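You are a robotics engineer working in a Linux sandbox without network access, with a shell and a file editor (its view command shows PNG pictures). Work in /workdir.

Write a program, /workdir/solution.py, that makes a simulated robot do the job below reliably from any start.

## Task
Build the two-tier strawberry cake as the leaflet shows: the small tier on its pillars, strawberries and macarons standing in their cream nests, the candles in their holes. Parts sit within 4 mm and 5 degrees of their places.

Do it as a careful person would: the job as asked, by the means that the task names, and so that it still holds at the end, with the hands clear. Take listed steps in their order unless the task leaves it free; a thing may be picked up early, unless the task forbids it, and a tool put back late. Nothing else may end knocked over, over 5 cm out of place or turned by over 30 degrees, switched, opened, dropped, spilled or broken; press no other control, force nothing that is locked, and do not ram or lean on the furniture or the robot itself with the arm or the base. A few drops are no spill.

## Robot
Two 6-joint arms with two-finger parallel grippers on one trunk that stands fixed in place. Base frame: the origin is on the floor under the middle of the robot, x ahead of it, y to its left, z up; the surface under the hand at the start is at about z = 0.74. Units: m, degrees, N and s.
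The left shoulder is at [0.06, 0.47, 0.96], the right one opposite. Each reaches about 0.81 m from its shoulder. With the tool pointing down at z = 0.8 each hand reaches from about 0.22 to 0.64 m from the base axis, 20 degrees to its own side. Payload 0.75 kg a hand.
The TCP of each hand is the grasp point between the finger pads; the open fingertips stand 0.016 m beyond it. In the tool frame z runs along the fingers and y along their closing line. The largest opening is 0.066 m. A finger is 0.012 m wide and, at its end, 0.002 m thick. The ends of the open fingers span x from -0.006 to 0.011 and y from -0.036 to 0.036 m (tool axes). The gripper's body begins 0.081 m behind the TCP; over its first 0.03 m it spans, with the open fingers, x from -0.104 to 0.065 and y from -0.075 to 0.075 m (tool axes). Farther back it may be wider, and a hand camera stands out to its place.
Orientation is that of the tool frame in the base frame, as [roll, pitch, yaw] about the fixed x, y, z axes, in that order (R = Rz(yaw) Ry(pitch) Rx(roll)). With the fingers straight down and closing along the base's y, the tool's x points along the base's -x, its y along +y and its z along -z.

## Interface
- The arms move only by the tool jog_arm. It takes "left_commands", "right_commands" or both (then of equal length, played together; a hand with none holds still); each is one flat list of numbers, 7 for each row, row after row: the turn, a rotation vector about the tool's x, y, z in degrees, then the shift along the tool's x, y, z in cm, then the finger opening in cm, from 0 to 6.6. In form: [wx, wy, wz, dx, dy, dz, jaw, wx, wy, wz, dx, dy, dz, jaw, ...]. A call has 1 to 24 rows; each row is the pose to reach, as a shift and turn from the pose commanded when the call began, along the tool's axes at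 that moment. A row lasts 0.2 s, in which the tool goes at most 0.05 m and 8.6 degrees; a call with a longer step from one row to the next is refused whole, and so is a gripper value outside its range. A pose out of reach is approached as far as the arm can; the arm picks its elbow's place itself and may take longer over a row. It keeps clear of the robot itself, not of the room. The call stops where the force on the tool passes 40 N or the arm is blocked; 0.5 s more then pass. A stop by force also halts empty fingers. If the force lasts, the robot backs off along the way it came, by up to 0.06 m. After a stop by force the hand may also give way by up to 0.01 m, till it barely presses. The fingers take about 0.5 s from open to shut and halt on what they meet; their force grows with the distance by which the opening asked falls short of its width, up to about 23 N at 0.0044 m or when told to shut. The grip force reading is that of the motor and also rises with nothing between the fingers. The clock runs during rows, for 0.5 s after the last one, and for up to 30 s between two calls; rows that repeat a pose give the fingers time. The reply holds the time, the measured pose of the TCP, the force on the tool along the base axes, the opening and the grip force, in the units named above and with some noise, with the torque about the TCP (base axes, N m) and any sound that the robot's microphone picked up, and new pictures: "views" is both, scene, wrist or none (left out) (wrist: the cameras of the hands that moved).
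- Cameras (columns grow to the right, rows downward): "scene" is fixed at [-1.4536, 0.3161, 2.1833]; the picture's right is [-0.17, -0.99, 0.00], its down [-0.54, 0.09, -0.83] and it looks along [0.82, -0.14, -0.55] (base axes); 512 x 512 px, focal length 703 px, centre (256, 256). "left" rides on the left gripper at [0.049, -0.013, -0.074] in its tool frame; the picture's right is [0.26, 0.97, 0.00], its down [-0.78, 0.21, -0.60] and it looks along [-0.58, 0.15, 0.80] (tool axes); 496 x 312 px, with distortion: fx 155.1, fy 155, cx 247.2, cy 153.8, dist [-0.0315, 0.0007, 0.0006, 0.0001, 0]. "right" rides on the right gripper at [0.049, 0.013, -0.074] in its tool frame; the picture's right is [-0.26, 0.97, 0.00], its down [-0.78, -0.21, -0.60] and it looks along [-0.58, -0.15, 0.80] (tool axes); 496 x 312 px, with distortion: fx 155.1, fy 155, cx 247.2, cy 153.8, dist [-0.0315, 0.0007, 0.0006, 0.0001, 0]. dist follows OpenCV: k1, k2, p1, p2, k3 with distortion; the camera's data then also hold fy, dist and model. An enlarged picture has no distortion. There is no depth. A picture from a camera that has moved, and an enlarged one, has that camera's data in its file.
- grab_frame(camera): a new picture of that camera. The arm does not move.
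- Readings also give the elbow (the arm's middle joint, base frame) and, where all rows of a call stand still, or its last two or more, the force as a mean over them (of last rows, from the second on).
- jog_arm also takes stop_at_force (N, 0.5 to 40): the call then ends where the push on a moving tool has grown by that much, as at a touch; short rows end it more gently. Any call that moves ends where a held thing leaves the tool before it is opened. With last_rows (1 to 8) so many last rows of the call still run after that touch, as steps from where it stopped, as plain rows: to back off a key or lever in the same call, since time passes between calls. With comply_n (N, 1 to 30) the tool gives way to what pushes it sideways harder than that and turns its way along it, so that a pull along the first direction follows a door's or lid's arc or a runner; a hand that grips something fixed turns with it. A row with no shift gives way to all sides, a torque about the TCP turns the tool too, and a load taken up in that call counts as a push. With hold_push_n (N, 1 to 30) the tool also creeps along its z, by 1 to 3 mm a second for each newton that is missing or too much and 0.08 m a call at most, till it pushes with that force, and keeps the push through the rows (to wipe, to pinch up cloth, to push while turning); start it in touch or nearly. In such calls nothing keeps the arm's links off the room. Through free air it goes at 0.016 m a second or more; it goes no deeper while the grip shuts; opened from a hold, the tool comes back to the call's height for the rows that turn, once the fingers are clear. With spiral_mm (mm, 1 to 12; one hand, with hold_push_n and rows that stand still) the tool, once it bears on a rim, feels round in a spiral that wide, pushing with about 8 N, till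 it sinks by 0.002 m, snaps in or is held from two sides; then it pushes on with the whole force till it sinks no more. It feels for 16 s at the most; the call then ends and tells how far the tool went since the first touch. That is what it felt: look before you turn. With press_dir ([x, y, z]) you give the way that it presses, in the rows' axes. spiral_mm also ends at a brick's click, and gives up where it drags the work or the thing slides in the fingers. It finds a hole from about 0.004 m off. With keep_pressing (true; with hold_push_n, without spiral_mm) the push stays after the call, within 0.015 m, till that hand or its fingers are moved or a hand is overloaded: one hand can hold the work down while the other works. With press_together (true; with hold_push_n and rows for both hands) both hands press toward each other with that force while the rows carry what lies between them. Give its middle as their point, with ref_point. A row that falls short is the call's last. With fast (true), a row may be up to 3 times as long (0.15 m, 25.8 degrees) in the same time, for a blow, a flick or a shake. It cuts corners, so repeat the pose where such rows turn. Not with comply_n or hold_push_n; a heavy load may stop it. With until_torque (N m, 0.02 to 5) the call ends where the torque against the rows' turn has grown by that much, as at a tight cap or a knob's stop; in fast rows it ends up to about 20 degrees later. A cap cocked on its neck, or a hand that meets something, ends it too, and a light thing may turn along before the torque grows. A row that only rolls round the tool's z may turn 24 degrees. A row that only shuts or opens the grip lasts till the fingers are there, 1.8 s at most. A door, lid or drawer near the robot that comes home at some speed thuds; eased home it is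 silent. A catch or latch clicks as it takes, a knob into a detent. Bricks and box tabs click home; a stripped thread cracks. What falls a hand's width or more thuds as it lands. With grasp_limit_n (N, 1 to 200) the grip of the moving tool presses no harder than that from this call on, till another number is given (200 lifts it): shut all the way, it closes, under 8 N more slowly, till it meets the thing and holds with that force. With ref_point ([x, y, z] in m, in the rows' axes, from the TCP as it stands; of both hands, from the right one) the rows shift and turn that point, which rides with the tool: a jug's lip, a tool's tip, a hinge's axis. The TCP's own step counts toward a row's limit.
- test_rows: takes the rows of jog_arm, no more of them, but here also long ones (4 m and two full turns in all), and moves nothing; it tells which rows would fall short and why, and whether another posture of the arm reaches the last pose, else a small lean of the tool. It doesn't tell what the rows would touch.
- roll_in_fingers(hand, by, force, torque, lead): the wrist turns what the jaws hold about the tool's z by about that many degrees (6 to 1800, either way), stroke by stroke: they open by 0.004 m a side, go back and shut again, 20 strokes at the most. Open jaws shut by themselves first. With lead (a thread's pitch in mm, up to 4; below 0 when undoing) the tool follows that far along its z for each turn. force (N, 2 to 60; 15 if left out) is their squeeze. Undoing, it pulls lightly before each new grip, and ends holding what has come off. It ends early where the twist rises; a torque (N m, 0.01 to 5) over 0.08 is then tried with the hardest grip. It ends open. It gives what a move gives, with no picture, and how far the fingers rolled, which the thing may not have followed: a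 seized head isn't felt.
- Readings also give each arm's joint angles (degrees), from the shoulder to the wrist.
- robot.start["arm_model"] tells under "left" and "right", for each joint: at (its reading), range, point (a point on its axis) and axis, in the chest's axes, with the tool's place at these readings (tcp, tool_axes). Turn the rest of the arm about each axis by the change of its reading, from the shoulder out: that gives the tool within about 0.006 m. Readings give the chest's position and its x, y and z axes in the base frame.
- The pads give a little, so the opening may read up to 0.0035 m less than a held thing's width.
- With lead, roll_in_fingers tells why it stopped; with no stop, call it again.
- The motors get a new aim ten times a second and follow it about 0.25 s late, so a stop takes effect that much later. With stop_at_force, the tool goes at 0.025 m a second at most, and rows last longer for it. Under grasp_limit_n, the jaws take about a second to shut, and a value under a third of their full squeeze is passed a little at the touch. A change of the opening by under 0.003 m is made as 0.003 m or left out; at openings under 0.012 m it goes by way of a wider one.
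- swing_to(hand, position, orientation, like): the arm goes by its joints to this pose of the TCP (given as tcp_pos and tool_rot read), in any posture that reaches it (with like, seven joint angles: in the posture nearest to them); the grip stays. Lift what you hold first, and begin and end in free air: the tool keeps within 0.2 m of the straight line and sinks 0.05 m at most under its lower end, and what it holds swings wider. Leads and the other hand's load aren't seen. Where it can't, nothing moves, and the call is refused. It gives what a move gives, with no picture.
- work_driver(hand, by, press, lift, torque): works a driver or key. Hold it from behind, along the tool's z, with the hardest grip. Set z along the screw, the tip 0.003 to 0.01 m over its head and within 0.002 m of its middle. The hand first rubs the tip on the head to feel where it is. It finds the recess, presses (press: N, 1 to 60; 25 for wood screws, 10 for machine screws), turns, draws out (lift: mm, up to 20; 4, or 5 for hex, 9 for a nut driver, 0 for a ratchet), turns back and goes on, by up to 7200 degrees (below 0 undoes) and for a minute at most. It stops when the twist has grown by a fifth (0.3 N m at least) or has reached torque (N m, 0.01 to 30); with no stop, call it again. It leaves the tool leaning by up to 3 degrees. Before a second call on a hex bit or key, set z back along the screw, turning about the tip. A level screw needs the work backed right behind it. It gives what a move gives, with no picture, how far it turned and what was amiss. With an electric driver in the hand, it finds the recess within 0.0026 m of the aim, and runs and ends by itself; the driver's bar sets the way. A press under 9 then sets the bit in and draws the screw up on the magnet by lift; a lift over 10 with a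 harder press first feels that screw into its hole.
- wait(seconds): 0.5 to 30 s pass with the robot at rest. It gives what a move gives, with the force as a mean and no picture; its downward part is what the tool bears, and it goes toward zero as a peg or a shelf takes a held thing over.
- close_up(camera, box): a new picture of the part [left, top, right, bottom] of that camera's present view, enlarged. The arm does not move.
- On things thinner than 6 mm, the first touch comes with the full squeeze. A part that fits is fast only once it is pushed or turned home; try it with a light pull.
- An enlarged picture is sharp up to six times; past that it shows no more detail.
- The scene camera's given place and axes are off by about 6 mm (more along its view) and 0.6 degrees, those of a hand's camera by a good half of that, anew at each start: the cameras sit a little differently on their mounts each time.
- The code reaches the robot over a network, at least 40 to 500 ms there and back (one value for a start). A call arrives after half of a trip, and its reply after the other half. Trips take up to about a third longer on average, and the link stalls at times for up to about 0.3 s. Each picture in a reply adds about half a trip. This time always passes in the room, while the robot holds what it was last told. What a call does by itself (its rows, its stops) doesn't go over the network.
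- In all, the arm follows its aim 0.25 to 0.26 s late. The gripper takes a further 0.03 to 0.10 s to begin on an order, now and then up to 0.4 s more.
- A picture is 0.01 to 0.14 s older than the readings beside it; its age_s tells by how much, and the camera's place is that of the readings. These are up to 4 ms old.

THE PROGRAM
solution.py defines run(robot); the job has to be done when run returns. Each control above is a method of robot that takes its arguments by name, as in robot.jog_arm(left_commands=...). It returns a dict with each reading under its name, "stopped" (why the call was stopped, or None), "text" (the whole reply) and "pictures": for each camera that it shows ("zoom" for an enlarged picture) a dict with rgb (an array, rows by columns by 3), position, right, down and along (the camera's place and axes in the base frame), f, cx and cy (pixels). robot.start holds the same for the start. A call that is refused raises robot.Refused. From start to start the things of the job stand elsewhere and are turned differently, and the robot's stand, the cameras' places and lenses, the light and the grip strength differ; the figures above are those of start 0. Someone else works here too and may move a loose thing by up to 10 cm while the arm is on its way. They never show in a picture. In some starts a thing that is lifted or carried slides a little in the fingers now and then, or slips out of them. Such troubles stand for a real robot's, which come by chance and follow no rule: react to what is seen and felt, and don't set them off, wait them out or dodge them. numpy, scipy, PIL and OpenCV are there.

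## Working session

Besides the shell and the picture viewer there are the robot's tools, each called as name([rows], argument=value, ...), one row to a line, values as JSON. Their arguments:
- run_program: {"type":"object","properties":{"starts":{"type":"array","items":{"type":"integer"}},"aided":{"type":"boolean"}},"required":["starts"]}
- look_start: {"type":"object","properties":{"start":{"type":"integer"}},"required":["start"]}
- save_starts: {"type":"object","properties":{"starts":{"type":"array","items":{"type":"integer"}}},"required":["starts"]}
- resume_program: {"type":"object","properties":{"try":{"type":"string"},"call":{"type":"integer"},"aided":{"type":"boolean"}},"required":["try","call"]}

Start 0 reads:
time_s: 0.0
left_tcp_pos: [0.3241, 0.1428, 1.0498]
left_tool_rot: [179.2, -0.8, 179.8]
left_ft_force: [-0.4, 0.2, -1.0]
left_torque: [0.01, -0.02, -0.02]
left_gripper_width: 0.066
left_grip_force: 0.0
left_joint angles: [51.0, 12.8, 0.0, 75.3, 0.1, 93.0, 50.8]
left_elbow: [0.1379, 0.3729, 1.2391]
right_tcp_pos: [0.2712, -0.1003, 1.0833]
right_tool_rot: [-179.1, -0.6, -179.6]
right_ft_force: [0.1, 0.5, -1.0]
right_torque: [0.02, 0.02, -0.01]
right_gripper_width: 0.066
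right_grip_force: 0.2
right_joint angles: [60.2, 14.6, 0.0, 66.3, 0.1, 100.2, 59.8]
right_elbow: [0.126, -0.3541, 1.2352]
chest position: [0.0, -0.0001, 0.9599]
chest axes: [[1.0, 0.0004, 0.0], [-0.0004, 1.0, 0.0], [0.0, 0.0, 1.0]]
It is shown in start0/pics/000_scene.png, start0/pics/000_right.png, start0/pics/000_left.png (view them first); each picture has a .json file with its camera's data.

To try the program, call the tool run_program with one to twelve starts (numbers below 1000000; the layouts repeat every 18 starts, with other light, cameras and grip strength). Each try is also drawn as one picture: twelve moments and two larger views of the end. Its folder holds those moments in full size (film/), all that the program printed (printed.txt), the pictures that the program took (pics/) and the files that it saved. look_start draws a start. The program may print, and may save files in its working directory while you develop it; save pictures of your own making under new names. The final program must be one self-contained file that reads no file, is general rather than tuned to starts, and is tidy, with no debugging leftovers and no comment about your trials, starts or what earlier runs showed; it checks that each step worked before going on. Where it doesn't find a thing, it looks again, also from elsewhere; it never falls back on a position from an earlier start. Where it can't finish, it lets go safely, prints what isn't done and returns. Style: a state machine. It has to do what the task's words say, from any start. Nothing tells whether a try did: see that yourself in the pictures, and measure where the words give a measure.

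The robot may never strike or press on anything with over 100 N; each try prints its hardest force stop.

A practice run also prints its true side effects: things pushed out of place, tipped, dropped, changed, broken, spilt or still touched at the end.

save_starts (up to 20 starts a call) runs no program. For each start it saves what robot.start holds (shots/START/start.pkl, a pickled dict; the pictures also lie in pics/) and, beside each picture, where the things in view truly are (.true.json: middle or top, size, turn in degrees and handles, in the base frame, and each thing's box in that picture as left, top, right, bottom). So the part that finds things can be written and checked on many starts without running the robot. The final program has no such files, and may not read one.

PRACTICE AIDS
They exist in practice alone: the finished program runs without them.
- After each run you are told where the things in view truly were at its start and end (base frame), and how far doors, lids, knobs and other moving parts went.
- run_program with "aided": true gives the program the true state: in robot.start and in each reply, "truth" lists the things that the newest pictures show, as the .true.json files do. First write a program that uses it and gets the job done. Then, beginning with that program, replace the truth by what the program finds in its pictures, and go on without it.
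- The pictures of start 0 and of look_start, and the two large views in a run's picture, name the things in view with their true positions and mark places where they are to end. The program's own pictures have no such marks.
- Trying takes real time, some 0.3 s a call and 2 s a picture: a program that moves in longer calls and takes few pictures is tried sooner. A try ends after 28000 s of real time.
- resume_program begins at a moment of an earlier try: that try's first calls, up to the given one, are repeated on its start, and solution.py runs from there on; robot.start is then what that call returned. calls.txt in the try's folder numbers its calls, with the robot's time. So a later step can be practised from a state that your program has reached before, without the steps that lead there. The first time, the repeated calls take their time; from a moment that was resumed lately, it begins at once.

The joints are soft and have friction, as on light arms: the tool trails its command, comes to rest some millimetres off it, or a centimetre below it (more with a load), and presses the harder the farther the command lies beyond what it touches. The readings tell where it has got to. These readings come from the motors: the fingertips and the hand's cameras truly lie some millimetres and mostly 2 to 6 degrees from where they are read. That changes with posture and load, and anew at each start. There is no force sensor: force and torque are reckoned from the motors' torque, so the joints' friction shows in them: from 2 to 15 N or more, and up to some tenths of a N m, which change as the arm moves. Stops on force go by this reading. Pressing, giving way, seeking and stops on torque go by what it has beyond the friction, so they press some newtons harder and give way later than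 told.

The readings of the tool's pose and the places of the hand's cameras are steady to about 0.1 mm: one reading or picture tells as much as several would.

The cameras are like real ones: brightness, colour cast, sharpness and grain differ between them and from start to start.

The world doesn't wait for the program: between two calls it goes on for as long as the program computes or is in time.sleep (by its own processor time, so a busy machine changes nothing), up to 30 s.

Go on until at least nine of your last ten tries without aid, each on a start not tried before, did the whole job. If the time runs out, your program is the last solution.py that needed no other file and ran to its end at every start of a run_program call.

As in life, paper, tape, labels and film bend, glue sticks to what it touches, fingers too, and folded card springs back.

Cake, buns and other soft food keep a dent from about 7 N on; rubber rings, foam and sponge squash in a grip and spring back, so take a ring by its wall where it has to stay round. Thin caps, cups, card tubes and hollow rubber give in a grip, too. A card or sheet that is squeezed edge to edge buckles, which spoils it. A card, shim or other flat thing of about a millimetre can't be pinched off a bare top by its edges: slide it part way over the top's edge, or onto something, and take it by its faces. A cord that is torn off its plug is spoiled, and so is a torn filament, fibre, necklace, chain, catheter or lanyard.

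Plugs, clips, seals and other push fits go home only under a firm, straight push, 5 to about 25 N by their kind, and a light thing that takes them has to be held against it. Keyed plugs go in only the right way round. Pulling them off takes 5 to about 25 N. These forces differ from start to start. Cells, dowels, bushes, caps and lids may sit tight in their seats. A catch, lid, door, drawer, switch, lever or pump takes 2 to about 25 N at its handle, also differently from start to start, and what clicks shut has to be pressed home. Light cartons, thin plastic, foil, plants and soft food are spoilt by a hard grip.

```bash
cd /workdir; ls -laR . | head -50; cat start0/pics/*.json; nproc; free -g; python3 -c "import cv2, scipy, numpy, sys; print(cv2.__version__, scipy.__version__, numpy.__version__, sys.version)"; pip list 2>/dev/null
```

```text
.:
total 16
drwxr-xr-x  4 agent agent 4096 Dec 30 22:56 .
drwxr-xr-x 22 root  root  4096 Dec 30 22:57 ..
drwxr-xr-x  2 agent agent 4096 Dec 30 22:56 pics
drwxr-xr-x  3 agent agent 4096 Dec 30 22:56 start0

./pics:
total 8
drwxr-xr-x 2 agent agent 4096 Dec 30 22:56 .
drwxr-xr-x 4 agent agent 4096 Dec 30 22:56 ..

./start0:
total 12
drwxr-xr-x 3 agent agent 4096 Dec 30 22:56 .
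drwxr-xr-x 4 agent agent 4096 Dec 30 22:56 ..
drwxr-xr-x 2 agent agent 4096 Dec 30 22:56 pics

./start0/pics:
total 828
drwxr-xr-x 2 agent agent   4096 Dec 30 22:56 .
drwxr-xr-x 3 agent agent   4096 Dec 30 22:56 ..
-rw-r--r-- 1 agent agent    275 Jan  1  1970 000_left.json
-rw-r--r-- 1 agent agent 260023 Jan  1  1970 000_left.png
-rw-r--r-- 1 agent agent    279 Jan  1  1970 000_right.json
-rw-r--r-- 1 agent agent 233171 Jan  1  1970 000_right.png
-rw-r--r-- 1 agent agent    199 Jan  1  1970 000_scene.json
-rw-r--r-- 1 agent agent 328846 Jan  1  1970 000_scene.png
{"position": [0.276, 0.1288, 1.1231], "right": [-0.2539, 0.9671, 0.0172], "down": [0.7837, 0.1952, 0.5897], "along": [0.5669, 0.1632, -0.8074], "f": 155.1, "cx": 247.2, "cy": 153.8, "fy": 155.0, "dist": [-0.0315, 0.0007, 0.0006, 0.0001, 0], "model": "radial", "age_s": 0.042}{"position": [0.2229, -0.0874, 1.1574], "right": [0.2479, 0.9687, -0.0162], "down": [0.7827, -0.1903, 0.5925], "along": [0.5709, -0.1595, -0.8053], "f": 155.1, "cx": 247.2, "cy": 153.8, "fy": 155.0, "dist": [-0.0315, 0.0007, 0.0006, 0.0001, 0], "model": "radial", "age_s": 0.023}{"position": [-1.4536, 0.3161, 2.1833], "right": [-0.1662, -0.9861, 0.0], "down": [-0.543, 0.0915, -0.8348], "along": [0.8231, -0.1388, -0.5506], "f": 703.4, "cx": 256.0, "cy": 256.0, "age_s": 0.074}2
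               total        used        free      shared  buff/cache   available
Mem:               3           0           3           0           0           3
Swap:              0           0           0
4.12.0 1.16.1 2.3.5 3.13.15 (main, Aug  5 2026, 12:25:43) [GCC 15.3.0]
```

View /workdir/start0/pics/000_scene.png

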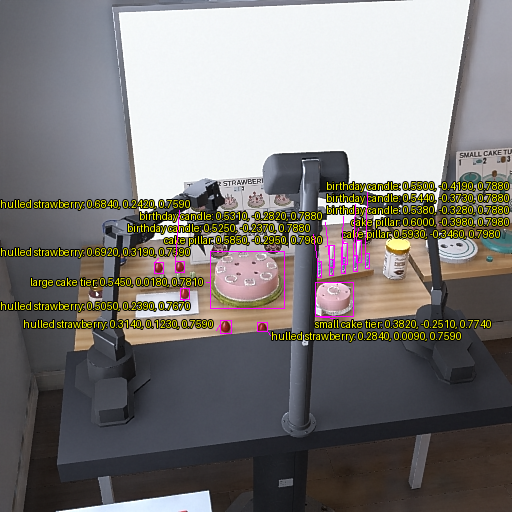

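View /workdir/start0/pics/000_right.png

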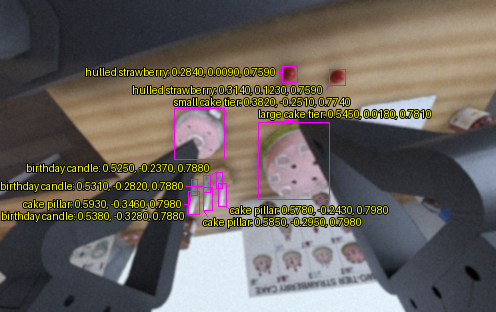

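View /workdir/start0/pics/000_left.png

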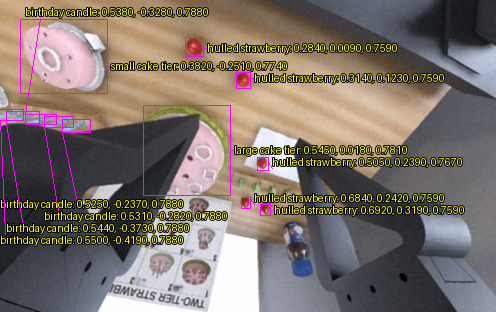

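save_starts(starts=[0,1,2,3,4,5,6,7,8,9,10,11,12,13,14,15,16,17])

```text
shots/0: start.pkl, pics/000_scene.true.json, pics/000_right.true.json, pics/000_left.true.json
shots/1: start.pkl, pics/000_scene.true.json, pics/000_right.true.json, pics/000_left.true.json
shots/2: start.pkl, pics/000_scene.true.json, pics/000_right.true.json, pics/000_left.true.json
shots/3: start.pkl, pics/000_scene.true.json, pics/000_right.true.json, pics/000_left.true.json
shots/4: start.pkl, pics/000_scene.true.json, pics/000_right.true.json, pics/000_left.true.json
shots/5: start.pkl, pics/000_scene.true.json, pics/000_right.true.json, pics/000_left.true.json
shots/6: start.pkl, pics/000_scene.true.json, pics/000_right.true.json, pics/000_left.true.json
shots/7: start.pkl, pics/000_scene.true.json, pics/000_right.true.json, pics/000_left.true.json
shots/8: start.pkl, pics/000_scene.true.json, pics/000_right.true.json, pics/000_left.true.json
shots/9: start.pkl, pics/000_scene.true.json, pics/000_right.true.json, pics/000_left.true.json
shots/10: start.pkl, pics/000_scene.true.json, pics/000_right.true.json, pics/000_left.true.json
shots/11: start.pkl, pics/000_scene.true.json, pics/000_right.true.json, pics/000_left.true.json
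shots/12: start.pkl, pics/000_scene.true.json, pics/000_right.true.json, pics/000_left.true.json
shots/13: start.pkl, pics/000_scene.true.json, pics/000_right.true.json, pics/000_left.true.json
shots/14: start.pkl, pics/000_scene.true.json, pics/000_right.true.json, pics/000_left.true.json
shots/15: start.pkl, pics/000_scene.true.json, pics/000_right.true.json, pics/000_left.true.json
shots/16: start.pkl, pics/000_scene.true.json, pics/000_right.true.json, pics/000_left.true.json
shots/17: start.pkl, pics/000_scene.true.json, pics/000_right.true.json, pics/000_left.true.json
```

look_start(start=1)

```text
time_s: 0.0
left_tcp_pos: [0.3333, 0.7073, 1.0095]
left_tool_rot: [-179.0, -1.3, -179.8]
left_ft_force: [-0.1, 0.2, 1.1]
left_torque: [-0.01, -0.01, 0.0]
left_gripper_width: 0.0661
left_grip_force: 0.2
left_joint angles: [-40.9, 2.3, 0.0, 97.0, -0.1, 82.5, -40.8]
left_elbow: [0.114, 0.517, 1.2569]
right_tcp_pos: [0.3176, -0.7256, 1.0379]
right_tool_rot: [179.0, -1.1, 179.9]
right_ft_force: [-0.4, -0.3, -0.3]
right_torque: [0.05, 0.05, 0.01]
right_gripper_width: 0.0661
right_grip_force: 0.0
right_joint angles: [-44.8, 1.8, 0.0, 92.1, -0.1, 87.6, -44.7]
right_elbow: [0.1089, -0.5191, 1.258]
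chest position: [-0.0001, 0.0003, 0.96]
chest axes: [[1.0, 0.0, 0.0], [0.0, 1.0, 0.0], [0.0, 0.0, 1.0]]
head pan, tilt: [-3.6, 59.6]
pictures: runs/002_start1/pics/000_scene.png, runs/002_start1/pics/000_right.png, runs/002_start1/pics/000_left.png
```

```bash
cd /workdir; ls -R shots/0 runs; for c in scene right left; do echo $c; cat shots/0/pics/000_$c.true.json; echo; done; python3 -c "
import pickle
d=pickle.load(open('shots/0/start.pkl','rb'))
for k,v in d.items():
    if k=='pictures':
        for c,p in v.items(): print(c,{a:(b if a!='rgb' else b.shape) for a,b in p.items()})
    else: print(k,repr(v))
"
```

```text
runs:
002_start1

runs/002_start1:
pics

runs/002_start1/pics:
000_left.json
000_left.png
000_right.json
000_right.png
000_scene.json
000_scene.png

shots/0:
pics
start.pkl

shots/0/pics:
000_left.json
000_left.png
000_left.true.json
000_right.json
000_right.png
000_right.true.json
000_scene.json
000_scene.png
000_scene.true.json
scene
{"time_s": 0.0, "things": [{"name": "large cake tier", "centre": [0.545, 0.018, 0.781], "size": [0.26, 0.26, 0.082], "yaw": -92.0, "tilt": 0, "foot_top_z": [0.74, 0.822], "box": [210, 251, 284, 308]}, {"name": "small cake tier", "centre": [0.382, -0.251, 0.774], "size": [0.168, 0.134, 0.068], "yaw": -52.0, "tilt": 0, "foot_top_z": [0.74, 0.808], "box": [315, 282, 353, 316]}, {"name": "cake pillar", "centre": [0.578, -0.243, 0.798], "size": [0.014, 0.014, 0.104], "yaw": -82.0, "tilt": 0, "foot_top_z": [0.746, 0.85]}, {"name": "cake pillar", "centre": [0.585, -0.295, 0.798], "size": [0.014, 0.014, 0.104], "yaw": -82.0, "tilt": 0, "foot_top_z": [0.746, 0.85], "box": [329, 245, 334, 267]}, {"name": "cake pillar", "centre": [0.593, -0.346, 0.798], "size": [0.014, 0.014, 0.104], "yaw": -82.0, "tilt": 0, "foot_top_z": [0.746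, 0.85], "box": [342, 243, 347, 264]}, {"name": "cake pillar", "centre": [0.6, -0.398, 0.798], "size": [0.014, 0.014, 0.104], "yaw": -82.0, "tilt": 0, "foot_top_z": [0.746, 0.85], "box": [356, 240, 361, 262]}, {"name": "birthday candle", "centre": [0.525, -0.237, 0.788], "size": [0.014, 0.014, 0.081], "yaw": -82.0, "tilt": 0, "foot_top_z": [0.748, 0.829], "box": [317, 261, 321, 277]}, {"name": "birthday candle", "centre": [0.531, -0.282, 0.788], "size": [0.014, 0.014, 0.081], "yaw": -82.0, "tilt": 0, "foot_top_z": [0.748, 0.829], "box": [329, 259, 333, 275]}, {"name": "birthday candle", "centre": [0.538, -0.328, 0.788], "size": [0.014, 0.014, 0.081], "yaw": -82.0, "tilt": 0, "foot_top_z": [0.748, 0.829], "box": [341, 257, 345, 273]}, {"name": "birthday candle", "centre": [0.544, -0.373, 0.788], "size": [0.014, 0.014, 0.081], "yaw": -82.0, "tilt": 0, "foot_top_z": [0.748, 0.829], "box": [353, 255, 357, 271]}, {"name": "birthday candle", "centre": [0.55, -0.419, 0.788], "size": [0.014, 0.014, 0.081], "yaw": -82.0, "tilt": 0, "foot_top_z": [0.748, 0.829], "box": [365, 253, 369, 268]}, {"name": "hulled strawberry", "centre": [0.284, 0.009, 0.759], "size": [0.033, 0.033, 0.038], "yaw": -70.0, "tilt": 0, "foot_top_z": [0.74, 0.778], "box": [257, 322, 267, 331]}, {"name": "hulled strawberry", "centre": [0.505, 0.239, 0.767], "size": [0.033, 0.033, 0.038], "yaw": 152.0, "tilt": 0, "foot_top_z": [0.748, 0.786], "box": [180, 288, 189, 299]}, {"name": "hulled strawberry", "centre": [0.692, 0.319, 0.759], "size": [0.033, 0.033, 0.038], "yaw": -104.0, "tilt": 0, "foot_top_z": [0.74, 0.778], "box": [154, 262, 163, 273]}, {"name": "hulled strawberry", "centre": [0.314, 0.123, 0.759], "size": [0.033, 0.033, 0.038], "yaw": 47.0, "tilt": 0, "foot_top_z": [0.74, 0.778], "box": [220, 320, 231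, 333]}, {"name": "hulled strawberry", "centre": [0.684, 0.242, 0.759], "size": [0.033, 0.033, 0.038], "yaw": 104.0, "tilt": 0, "foot_top_z": [0.74, 0.778], "box": [175, 261, 184, 272]}]}
right
{"time_s": 0.0, "things": [{"name": "large cake tier", "centre": [0.545, 0.018, 0.781], "size": [0.26, 0.26, 0.082], "yaw": -92.0, "tilt": 0, "foot_top_z": [0.74, 0.822], "box": [258, 122, 329, 199]}, {"name": "small cake tier", "centre": [0.382, -0.251, 0.774], "size": [0.168, 0.134, 0.068], "yaw": -52.0, "tilt": 0, "foot_top_z": [0.74, 0.808], "box": [174, 108, 224, 159]}, {"name": "cake pillar", "centre": [0.578, -0.243, 0.798], "size": [0.014, 0.014, 0.104], "yaw": -82.0, "tilt": 0, "foot_top_z": [0.746, 0.85], "box": [218, 183, 226, 206]}, {"name": "cake pillar", "centre": [0.585, -0.295, 0.798], "size": [0.014, 0.014, 0.104], "yaw": -82.0, "tilt": 0, "foot_top_z": [0.746, 0.85], "box": [203, 187, 212, 210]}, {"name": "cake pillar", "centre": [0.593, -0.346, 0.798], "size": [0.014, 0.014, 0.104], "yaw": -82.0, "tilt": 0, "foot_top_z": [0.746, 0.85], "box": [188, 191, 199, 214]}, {"name": "cake pillar", "centre": [0.6, -0.398, 0.798], "size": [0.014, 0.014, 0.104], "yaw": -82.0, "tilt": 0, "foot_top_z": [0.746, 0.85]}, {"name": "birthday candle", "centre": [0.525, -0.237, 0.788], "size": [0.014, 0.014, 0.081], "yaw": -82.0, "tilt": 0, "foot_top_z": [0.748, 0.829], "box": [216, 172, 222, 188]}, {"name": "birthday candle", "centre": [0.531, -0.282, 0.788], "size": [0.014, 0.014, 0.081], "yaw": -82.0, "tilt": 0, "foot_top_z": [0.748, 0.829], "box": [203, 175, 210, 192]}, {"name": "birthday candle", "centre": [0.538, -0.328, 0.788], "size": [0.014, 0.014, 0.081], "yaw": -82.0, "tilt": 0, "foot_top_z": [0.748, 0.829], "box": [191, 179, 197, 195]}, {"name": "birthday candle", "centre":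 [0.544, -0.373, 0.788], "size": [0.014, 0.014, 0.081], "yaw": -82.0, "tilt": 0, "foot_top_z": [0.748, 0.829]}, {"name": "birthday candle", "centre": [0.55, -0.419, 0.788], "size": [0.014, 0.014, 0.081], "yaw": -82.0, "tilt": 0, "foot_top_z": [0.748, 0.829]}, {"name": "hulled strawberry", "centre": [0.284, 0.009, 0.759], "size": [0.033, 0.033, 0.038], "yaw": -70.0, "tilt": 0, "foot_top_z": [0.74, 0.778], "box": [282, 66, 297, 82]}, {"name": "hulled strawberry", "centre": [0.505, 0.239, 0.767], "size": [0.033, 0.033, 0.038], "yaw": 152.0, "tilt": 0, "foot_top_z": [0.748, 0.786]}, {"name": "hulled strawberry", "centre": [0.692, 0.319, 0.759], "size": [0.033, 0.033, 0.038], "yaw": -104.0, "tilt": 0, "foot_top_z": [0.74, 0.778]}, {"name": "hulled strawberry", "centre": [0.314, 0.123, 0.759], "size": [0.033, 0.033, 0.038], "yaw": 47.0, "tilt": 0, "foot_top_z": [0.74, 0.778], "box": [329, 69, 345, 85]}, {"name": "hulled strawberry", "centre": [0.684, 0.242, 0.759], "size": [0.033, 0.033, 0.038], "yaw": 104.0, "tilt": 0, "foot_top_z": [0.74, 0.778]}]}
left
{"time_s": 0.0, "things": [{"name": "large cake tier", "centre": [0.545, 0.018, 0.781], "size": [0.26, 0.26, 0.082], "yaw": -92.0, "tilt": 0, "foot_top_z": [0.74, 0.822], "box": [143, 105, 230, 195]}, {"name": "small cake tier", "centre": [0.382, -0.251, 0.774], "size": [0.168, 0.134, 0.068], "yaw": -52.0, "tilt": 0, "foot_top_z": [0.74, 0.808], "box": [20, 19, 107, 93]}, {"name": "cake pillar", "centre": [0.578, -0.243, 0.798], "size": [0.014, 0.014, 0.104], "yaw": -82.0, "tilt": 0, "foot_top_z": [0.746, 0.85]}, {"name": "cake pillar", "centre": [0.585, -0.295, 0.798], "size": [0.014, 0.014, 0.104], "yaw": -82.0, "tilt": 0, "foot_top_z": [0.746, 0.85]}, {"name": "cake pillar", "centre": [0.593, -0.346, 0.798], "size": [0.014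, 0.014, 0.104], "yaw": -82.0, "tilt": 0, "foot_top_z": [0.746, 0.85]}, {"name": "cake pillar", "centre": [0.6, -0.398, 0.798], "size": [0.014, 0.014, 0.104], "yaw": -82.0, "tilt": 0, "foot_top_z": [0.746, 0.85]}, {"name": "birthday candle", "centre": [0.525, -0.237, 0.788], "size": [0.014, 0.014, 0.081], "yaw": -82.0, "tilt": 0, "foot_top_z": [0.748, 0.829], "box": [62, 119, 90, 132]}, {"name": "birthday candle", "centre": [0.531, -0.282, 0.788], "size": [0.014, 0.014, 0.081], "yaw": -82.0, "tilt": 0, "foot_top_z": [0.748, 0.829], "box": [44, 116, 73, 127]}, {"name": "birthday candle", "centre": [0.538, -0.328, 0.788], "size": [0.014, 0.014, 0.081], "yaw": -82.0, "tilt": 0, "foot_top_z": [0.748, 0.829], "box": [25, 114, 56, 124]}, {"name": "birthday candle", "centre": [0.544, -0.373, 0.788], "size": [0.014, 0.014, 0.081], "yaw": -82.0, "tilt": 0, "foot_top_z": [0.748, 0.829], "box": [6, 111, 39, 123]}, {"name": "birthday candle", "centre": [0.55, -0.419, 0.788], "size": [0.014, 0.014, 0.081], "yaw": -82.0, "tilt": 0, "foot_top_z": [0.748, 0.829], "box": [-12, 109, 23, 120]}, {"name": "hulled strawberry", "centre": [0.284, 0.009, 0.759], "size": [0.033, 0.033, 0.038], "yaw": -70.0, "tilt": 0, "foot_top_z": [0.74, 0.778], "box": [185, 37, 203, 56]}, {"name": "hulled strawberry", "centre": [0.505, 0.239, 0.767], "size": [0.033, 0.033, 0.038], "yaw": 152.0, "tilt": 0, "foot_top_z": [0.748, 0.786], "box": [257, 157, 268, 170]}, {"name": "hulled strawberry", "centre": [0.692, 0.319, 0.759], "size": [0.033, 0.033, 0.038], "yaw": -104.0, "tilt": 0, "foot_top_z": [0.74, 0.778], "box": [260, 204, 270, 215]}, {"name": "hulled strawberry", "centre": [0.314, 0.123, 0.759], "size": [0.033, 0.033, 0.038], "yaw": 47.0, "tilt": 0, "foot_top_z": [0.74, 0.778], "box": [236, 72, 250, 88]},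 {"name": "hulled strawberry", "centre": [0.684, 0.242, 0.759], "size": [0.033, 0.033, 0.038], "yaw": 104.0, "tilt": 0, "foot_top_z": [0.74, 0.778], "box": [241, 197, 250, 208]}]}
stopped None
text 'time_s: 0.0\nleft_tcp_pos: [0.3241, 0.1428, 1.0498]\nleft_tool_rot: [179.2, -0.8, 179.8]\nleft_ft_force: [-0.4, 0.2, -1.0]\nleft_torque: [0.01, -0.02, -0.02]\nleft_gripper_width: 0.066\nleft_grip_force: 0.0\nleft_joint angles: [51.0, 12.8, 0.0, 75.3, 0.1, 93.0, 50.8]\nleft_elbow: [0.1379, 0.3729, 1.2391]\nright_tcp_pos: [0.2712, -0.1003, 1.0833]\nright_tool_rot: [-179.1, -0.6, -179.6]\nright_ft_force: [0.1, 0.5, -1.0]\nright_torque: [0.02, 0.02, -0.01]\nright_gripper_width: 0.066\nright_grip_force: 0.2\nright_joint angles: [60.2, 14.6, 0.0, 66.3, 0.1, 100.2, 59.8]\nright_elbow: [0.126, -0.3541, 1.2352]\nchest position: [0.0, -0.0001, 0.9599]\nchest axes: [[1.0, 0.0004, 0.0], [-0.0004, 1.0, 0.0], [0.0, 0.0, 1.0]]'
time_s 0.0
left_tcp_pos [0.3241, 0.1428, 1.0498]
left_tool_rot [179.2, -0.8, 179.8]
left_ft_force [-0.4, 0.2, -1.0]
left_torque [0.01, -0.02, -0.02]
left_gripper_width 0.066
left_grip_force 0.0
left_joint angles [51.0, 12.8, 0.0, 75.3, 0.1, 93.0, 50.8]
left_elbow [0.1379, 0.3729, 1.2391]
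right_tcp_pos [0.2712, -0.1003, 1.0833]
right_tool_rot [-179.1, -0.6, -179.6]
right_ft_force [0.1, 0.5, -1.0]
right_torque [0.02, 0.02, -0.01]
right_gripper_width 0.066
right_grip_force 0.2
right_joint angles [60.2, 14.6, 0.0, 66.3, 0.1, 100.2, 59.8]
right_elbow [0.126, -0.3541, 1.2352]
chest position [0.0, -0.0001, 0.9599]
chest axes [[1.0, 0.0004, 0.0], [-0.0004, 1.0, 0.0], [0.0, 0.0, 1.0]]
scene {'position': array([-1.4536,  0.3161,  2.1833]), 'right': array([-0.1662, -0.9861,  0.    ]), 'down': array([-0.543 ,  0.0915, -0.8348]), 'along': array([ 0.8231, -0.1388, -0.5506]), 'f': 703.4, 'cx': 256.0, 'cy': 256.0, 'age_s': 0.074, 'rgb': (512, 512, 3)}
right {'position': array([ 0.2229, -0.0874,  1.1574]), 'right': array([ 0.2479,  0.9687, -0.0162]), 'down': array([ 0.7827, -0.1903,  0.5925]), 'along': array([ 0.5709, -0.1595, -0.8053]), 'f': 155.1, 'cx': 247.2, 'cy': 153.8, 'fy': 155.0, 'dist': array([-0.0315,  0.0007,  0.0006,  0.0001,  0.    ]), 'model': 'radial', 'age_s': 0.023, 'rgb': (312, 496, 3)}
left {'position': array([0.276 , 0.1288, 1.1231]), 'right': array([-0.2539,  0.9671,  0.0172]), 'down': array([0.7837, 0.1952, 0.5897]), 'along': array([ 0.5669,  0.1632, -0.8074]), 'f': 155.1, 'cx': 247.2, 'cy': 153.8, 'fy': 155.0, 'dist': array([-0.0315,  0.0007,  0.0006,  0.0001,  0.    ]), 'model': 'radial', 'age_s': 0.042, 'rgb': (312, 496, 3)}
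arm_model {'left': {'at': [51.04, 12.77, 0.0, 75.3, 0.13, 93.04, 50.81], 'range': [[-175.0, 175.0], [-104.0, 70.0], [0.0, 0.0], [2.0, 178.0], [-175.0, 175.0], [-105.0, 126.0], [-175.0, 175.0]], 'point': [[0.06, 0.47, -0.048], [0.06, 0.47, 0.0], [0.06, 0.47, 0.0], [0.1382, 0.3733, 0.2794], [0.2639, 0.2178, 0.2861], [0.3268, 0.1401, 0.2895], [0.3253, 0.1416, 0.1848]], 'axis': [[0.0, 0.0, -1.0], [0.7776, 0.6288, 0.0], [0.0, 0.0, 0.0], [0.7776, 0.6288, 0.0], [-0.6284, 0.7771, -0.0337], [0.7776, 0.6287, -0.0022], [0.0139, -0.0136, 0.9998]], 'slides': [False, False, False, False, False, False, False], 'tcp': [0.3241, 0.1428, 0.0898], 'tool_axes': [[-0.9999, 0.0032, 0.0131], [0.0034, 0.9999, 0.0136], [-0.0131, 0.0136, -0.9998]]}, 'right': {'at': [60.23, 14.58, 0.0, 66.29, 0.09, 100.19, 59.77], 'range': [[-175.0, 175.0], [-104.0, 70.0], [0.0, 0.0], [2.0, 178.0], [-175.0, 175.0], [-105.0, 126.0], [-175.0, 175.0]], 'point': [[0.06, -0.47, -0.0481], [0.06, -0.47, 0.0], [0.06, -0.47, 0.0], [0.1261, -0.3544, 0.2754], [0.2242, -0.183, 0.3071], [0.2732, -0.0973, 0.323], [0.2721, -0.0989, 0.2182]], 'axis': [[0.0, 0.0, 1.0], [-0.868, 0.4965, 0.0], [0.0, 0.0, 0.0], [-0.868, 0.4965, 0.0], [0.4902, 0.857, 0.1587], [-0.8681, 0.4963, 0.0015], [-0.0105, -0.0153, -0.9998]], 'slides': [False, False, False, False, False, False, False], 'tcp': [0.2712, -0.1004, 0.1233], 'tool_axes': [[-0.9999, -0.0073, 0.0098], [-0.0075, 0.9999, -0.0152], [-0.0097, -0.0153, -0.9998]]}}
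```

View /workdir/runs/002_start1/pics/000_scene.png

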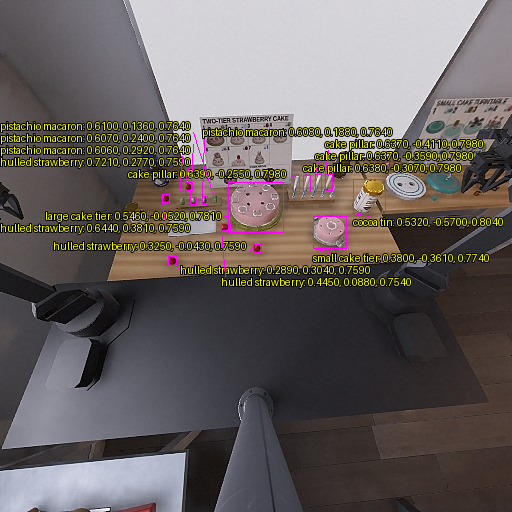

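```bash
cd /workdir; mkdir -p dev; cat > dev/sum.py <<'E'
import pickle, json, numpy as np, cv2
np.set_printoptions(precision=3,suppress=True,linewidth=200)
ims=[]
for s in range(18):
    d=pickle.load(open(f'shots/{s}/start.pkl','rb'))
    p=d['pictures']['scene'] if 'pictures' in d else d['scene']
    print(s,list(d['pictures'].keys()),p['position'],p['along'],p['f'],p['rgb'].shape,p.get('dist'),d.get('head pan, tilt'),d['left_tcp_pos'],d['right_tcp_pos'],d['chest position'])
    for c in ('left','right'):
        q=d['pictures'][c]; print('    ',c,q['f'],q['cx'],q['cy'],q.get('dist'),q['rgb'].shape)
    ims.append(cv2.resize(p['rgb'],(512,512)))
for k in range(3):
    im=np.vstack([np.hstack(ims[k*6:k*6+3]),np.hstack(ims[k*6+3:k*6+6])])
    cv2.imwrite(f'dev/sc{k}.png',im[...,::-1])
E
python3 dev/sum.py
```

```text
0 ['scene', 'right', 'left'] [-1.454  0.316  2.183] [ 0.823 -0.139 -0.551] 703.4 (512, 512, 3) None None [0.3241, 0.1428, 1.0498] [0.2712, -0.1003, 1.0833] [0.0, -0.0001, 0.9599]
     left 155.1 247.2 153.8 [-0.032  0.001  0.001  0.     0.   ] (312, 496, 3)
     right 155.1 247.2 153.8 [-0.032  0.001  0.001  0.     0.   ] (312, 496, 3)
1 ['scene', 'right', 'left'] [-0.137 -0.004  1.485] [ 0.505 -0.032 -0.863] 204.8 (512, 512, 3) None [-3.6, 59.6] [0.3333, 0.7073, 1.0095] [0.3176, -0.7256, 1.0379] [-0.0001, 0.0003, 0.96]
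     left 155.1 247.2 153.8 [-0.032  0.001  0.001  0.     0.   ] (312, 496, 3)
     right 155.1 247.2 153.8 [-0.032  0.001  0.001  0.     0.   ] (312, 496, 3)
2 ['scene', 'right', 'left'] [-0.134 -0.001  1.488] [ 0.54  -0.004 -0.842] 255.6 (512, 512, 3) None [-0.4, 57.3] [0.3742, 0.1861, 0.9998] [0.4139, -0.7686, 0.9706] [-0.0, -0.0, 0.96]
     left 155.1 247.2 153.8 [-0.032  0.001  0.001  0.     0.   ] (312, 496, 3)
     right 155.1 247.2 153.8 [-0.032  0.001  0.001  0.     0.   ] (312, 496, 3)
3 ['scene', 'right', 'left'] [-0.473  0.772  2.038] [ 0.567 -0.445 -0.694] 703.4 (512, 512, 3) None None [0.3339, 0.1136, 0.9777] [0.3096, -0.1712, 1.0921] [0.0, 0.0, 0.96]
     left 155.1 247.2 153.8 [-0.032  0.001  0.001  0.     0.   ] (312, 496, 3)
     right 155.1 247.2 153.8 [-0.032  0.001  0.001  0.     0.   ] (312, 496, 3)
4 ['scene', 'right', 'left'] [-0.521  0.758  2.052] [ 0.554 -0.467 -0.689] 650.2 (512, 512, 3) None None [0.3333, 0.1201, 1.0378] [0.3232, -0.7196, 1.0288] [-0.0002, -0.0, 0.96]
     left 155.1 247.2 153.8 [-0.032  0.001  0.001  0.     0.   ] (312, 496, 3)
     right 155.1 247.2 153.8 [-0.032  0.001  0.001  0.     0.   ] (312, 496, 3)
5 ['scene', 'right', 'left'] [-2.224  0.543  1.767] [ 0.918 -0.27  -0.291] 703.4 (512, 512, 3) None None [0.3459, 0.0716, 1.0282] [0.2778, -0.7603, 1.0793] [0.0, 0.0001, 0.9599]
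     left 155.1 247.2 153.8 [-0.032  0.001  0.001  0.     0.   ] (312, 496, 3)
     right 155.1 247.2 153.8 [-0.032  0.001  0.001  0.     0.   ] (312, 496, 3)
6 ['scene', 'right', 'left'] [-1.821  0.464  1.688] [ 0.932 -0.182 -0.312] 703.4 (512, 512, 3) None None [0.3326, 0.1202, 1.0519] [0.381, -0.1697, 0.9789] [0.0, 0.0001, 0.9599]
     left 155.1 247.2 153.8 [-0.032  0.001  0.001  0.     0.   ] (312, 496, 3)
     right 155.1 247.2 153.8 [-0.032  0.001  0.001  0.     0.   ] (312, 496, 3)
7 ['scene', 'right', 'left'] [-1.438  0.763  1.765] [ 0.871 -0.3   -0.389] 703.4 (512, 512, 3) None None [0.3086, 0.173, 1.0806] [0.4214, -0.7607, 1.0082] [0.0001, -0.0001, 0.9601]
     left 155.1 247.2 153.8 [-0.032  0.001  0.001  0.     0.   ] (312, 496, 3)
     right 155.1 247.2 153.8 [-0.032  0.001  0.001  0.     0.   ] (312, 496, 3)
8 ['scene', 'right', 'left'] [-1.284  0.712  1.737] [ 0.85  -0.345 -0.399] 703.4 (512, 512, 3) None None [0.3342, 0.1159, 1.0107] [0.4014, -0.2925, 1.0354] [0.0, -0.0, 0.96]
     left 155.1 247.2 153.8 [-0.032  0.001  0.001  0.     0.   ] (312, 496, 3)
     right 155.1 247.2 153.8 [-0.032  0.001  0.001  0.     0.   ] (312, 496, 3)
9 ['scene', 'right', 'left'] [-1.55   0.673  2.094] [ 0.827 -0.286 -0.484] 686.9 (512, 512, 3) None None [0.3493, 0.6859, 0.9718] [0.2968, -0.7433, 0.9945] [-0.0002, 0.0001, 0.96]
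     left 155.1 247.2 153.8 [-0.032  0.001  0.001  0.     0.   ] (312, 496, 3)
     right 155.1 247.2 153.8 [-0.032  0.001  0.001  0.     0.   ] (312, 496, 3)
10 ['scene', 'right', 'left'] [-1.058  0.777  1.77 ] [ 0.779 -0.428 -0.459] 703.4 (512, 512, 3) None None [0.3829, 0.1662, 0.978] [0.3938, -0.2372, 1.0097] [-0.0001, -0.0002, 0.9599]
     left 155.1 247.2 153.8 [-0.032  0.001  0.001  0.     0.   ] (312, 496, 3)
     right 155.1 247.2 153.8 [-0.032  0.001  0.001  0.     0.   ] (312, 496, 3)
11 ['scene', 'right', 'left'] [-2.061 -3.464  1.395] [ 0.598  0.794 -0.106] 703.4 (512, 512, 3) None None [0.3302, 0.127, 1.056] [0.3245, -0.1394, 1.0537] [-0.0, 0.0002, 0.96]
     left 155.1 247.2 153.8 [-0.032  0.001  0.001  0.     0.   ] (312, 496, 3)
     right 155.1 247.2 153.8 [-0.032  0.001  0.001  0.     0.   ] (312, 496, 3)
12 ['scene', 'right', 'left'] [-0.032  0.669  2.166] [ 0.353 -0.419 -0.837] 703.4 (512, 512, 3) None None [0.3127, 0.1671, 1.0913] [0.3324, -0.7112, 1.086] [-0.0, -0.0002, 0.9601]
     left 155.1 247.2 153.8 [-0.032  0.001  0.001  0.     0.   ] (312, 496, 3)
     right 155.1 247.2 153.8 [-0.032  0.001  0.001  0.     0.   ] (312, 496, 3)
13 ['scene', 'right', 'left'] [-0.586  0.684  2.213] [ 0.585 -0.373 -0.72 ] 703.4 (512, 512, 3) None None [0.3439, 0.0794, 1.0292] [0.2965, -0.7463, 1.0676] [-0.0001, 0.0001, 0.9601]
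     left 155.1 247.2 153.8 [-0.032  0.001  0.001  0.     0.   ] (312, 496, 3)
     right 155.1 247.2 153.8 [-0.032  0.001  0.001  0.     0.   ] (312, 496, 3)
14 ['scene', 'right', 'left'] [-0.568  0.797  2.054] [ 0.548 -0.503 -0.669] 703.4 (512, 512, 3) None None [0.3263, 0.1356, 0.9999] [0.3138, -0.7297, 1.0618] [0.0001, -0.0001, 0.96]
     left 155.1 247.2 153.8 [-0.032  0.001  0.001  0.     0.   ] (312, 496, 3)
     right 155.1 247.2 153.8 [-0.032  0.001  0.001  0.     0.   ] (312, 496, 3)
15 ['scene', 'right', 'left'] [-1.576  0.5    1.749] [ 0.896 -0.245 -0.369] 703.4 (512, 512, 3) None None [0.3398, 0.0982, 1.0174] [0.4365, -0.2664, 1.0075] [0.0002, -0.0, 0.96]
     left 155.1 247.2 153.8 [-0.032  0.001  0.001  0.     0.   ] (312, 496, 3)
     right 155.1 247.2 153.8 [-0.032  0.001  0.001  0.     0.   ] (312, 496, 3)
16 ['scene', 'right', 'left'] [-0.07   0.72   1.987] [ 0.407 -0.52  -0.751] 703.4 (512, 512, 3) None None [0.3388, 0.1015, 1.0175] [0.3, -0.742, 1.0451] [0.0, -0.0002, 0.9597]
     left 155.1 247.2 153.8 [-0.032  0.001  0.001  0.     0.   ] (312, 496, 3)
     right 155.1 247.2 153.8 [-0.032  0.001  0.001  0.     0.   ] (312, 496, 3)
17 ['scene', 'right', 'left'] [-1.999  0.492  1.188] [ 0.971 -0.22  -0.092] 703.4 (512, 512, 3) None None [0.3388, 0.0988, 0.9781] [0.3453, -0.2361, 1.0827] [0.0001, 0.0, 0.9599]
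     left 155.1 247.2 153.8 [-0.032  0.001  0.001  0.     0.   ] (312, 496, 3)
     right 155.1 247.2 153.8 [-0.032  0.001  0.001  0.     0.   ] (312, 496, 3)
```

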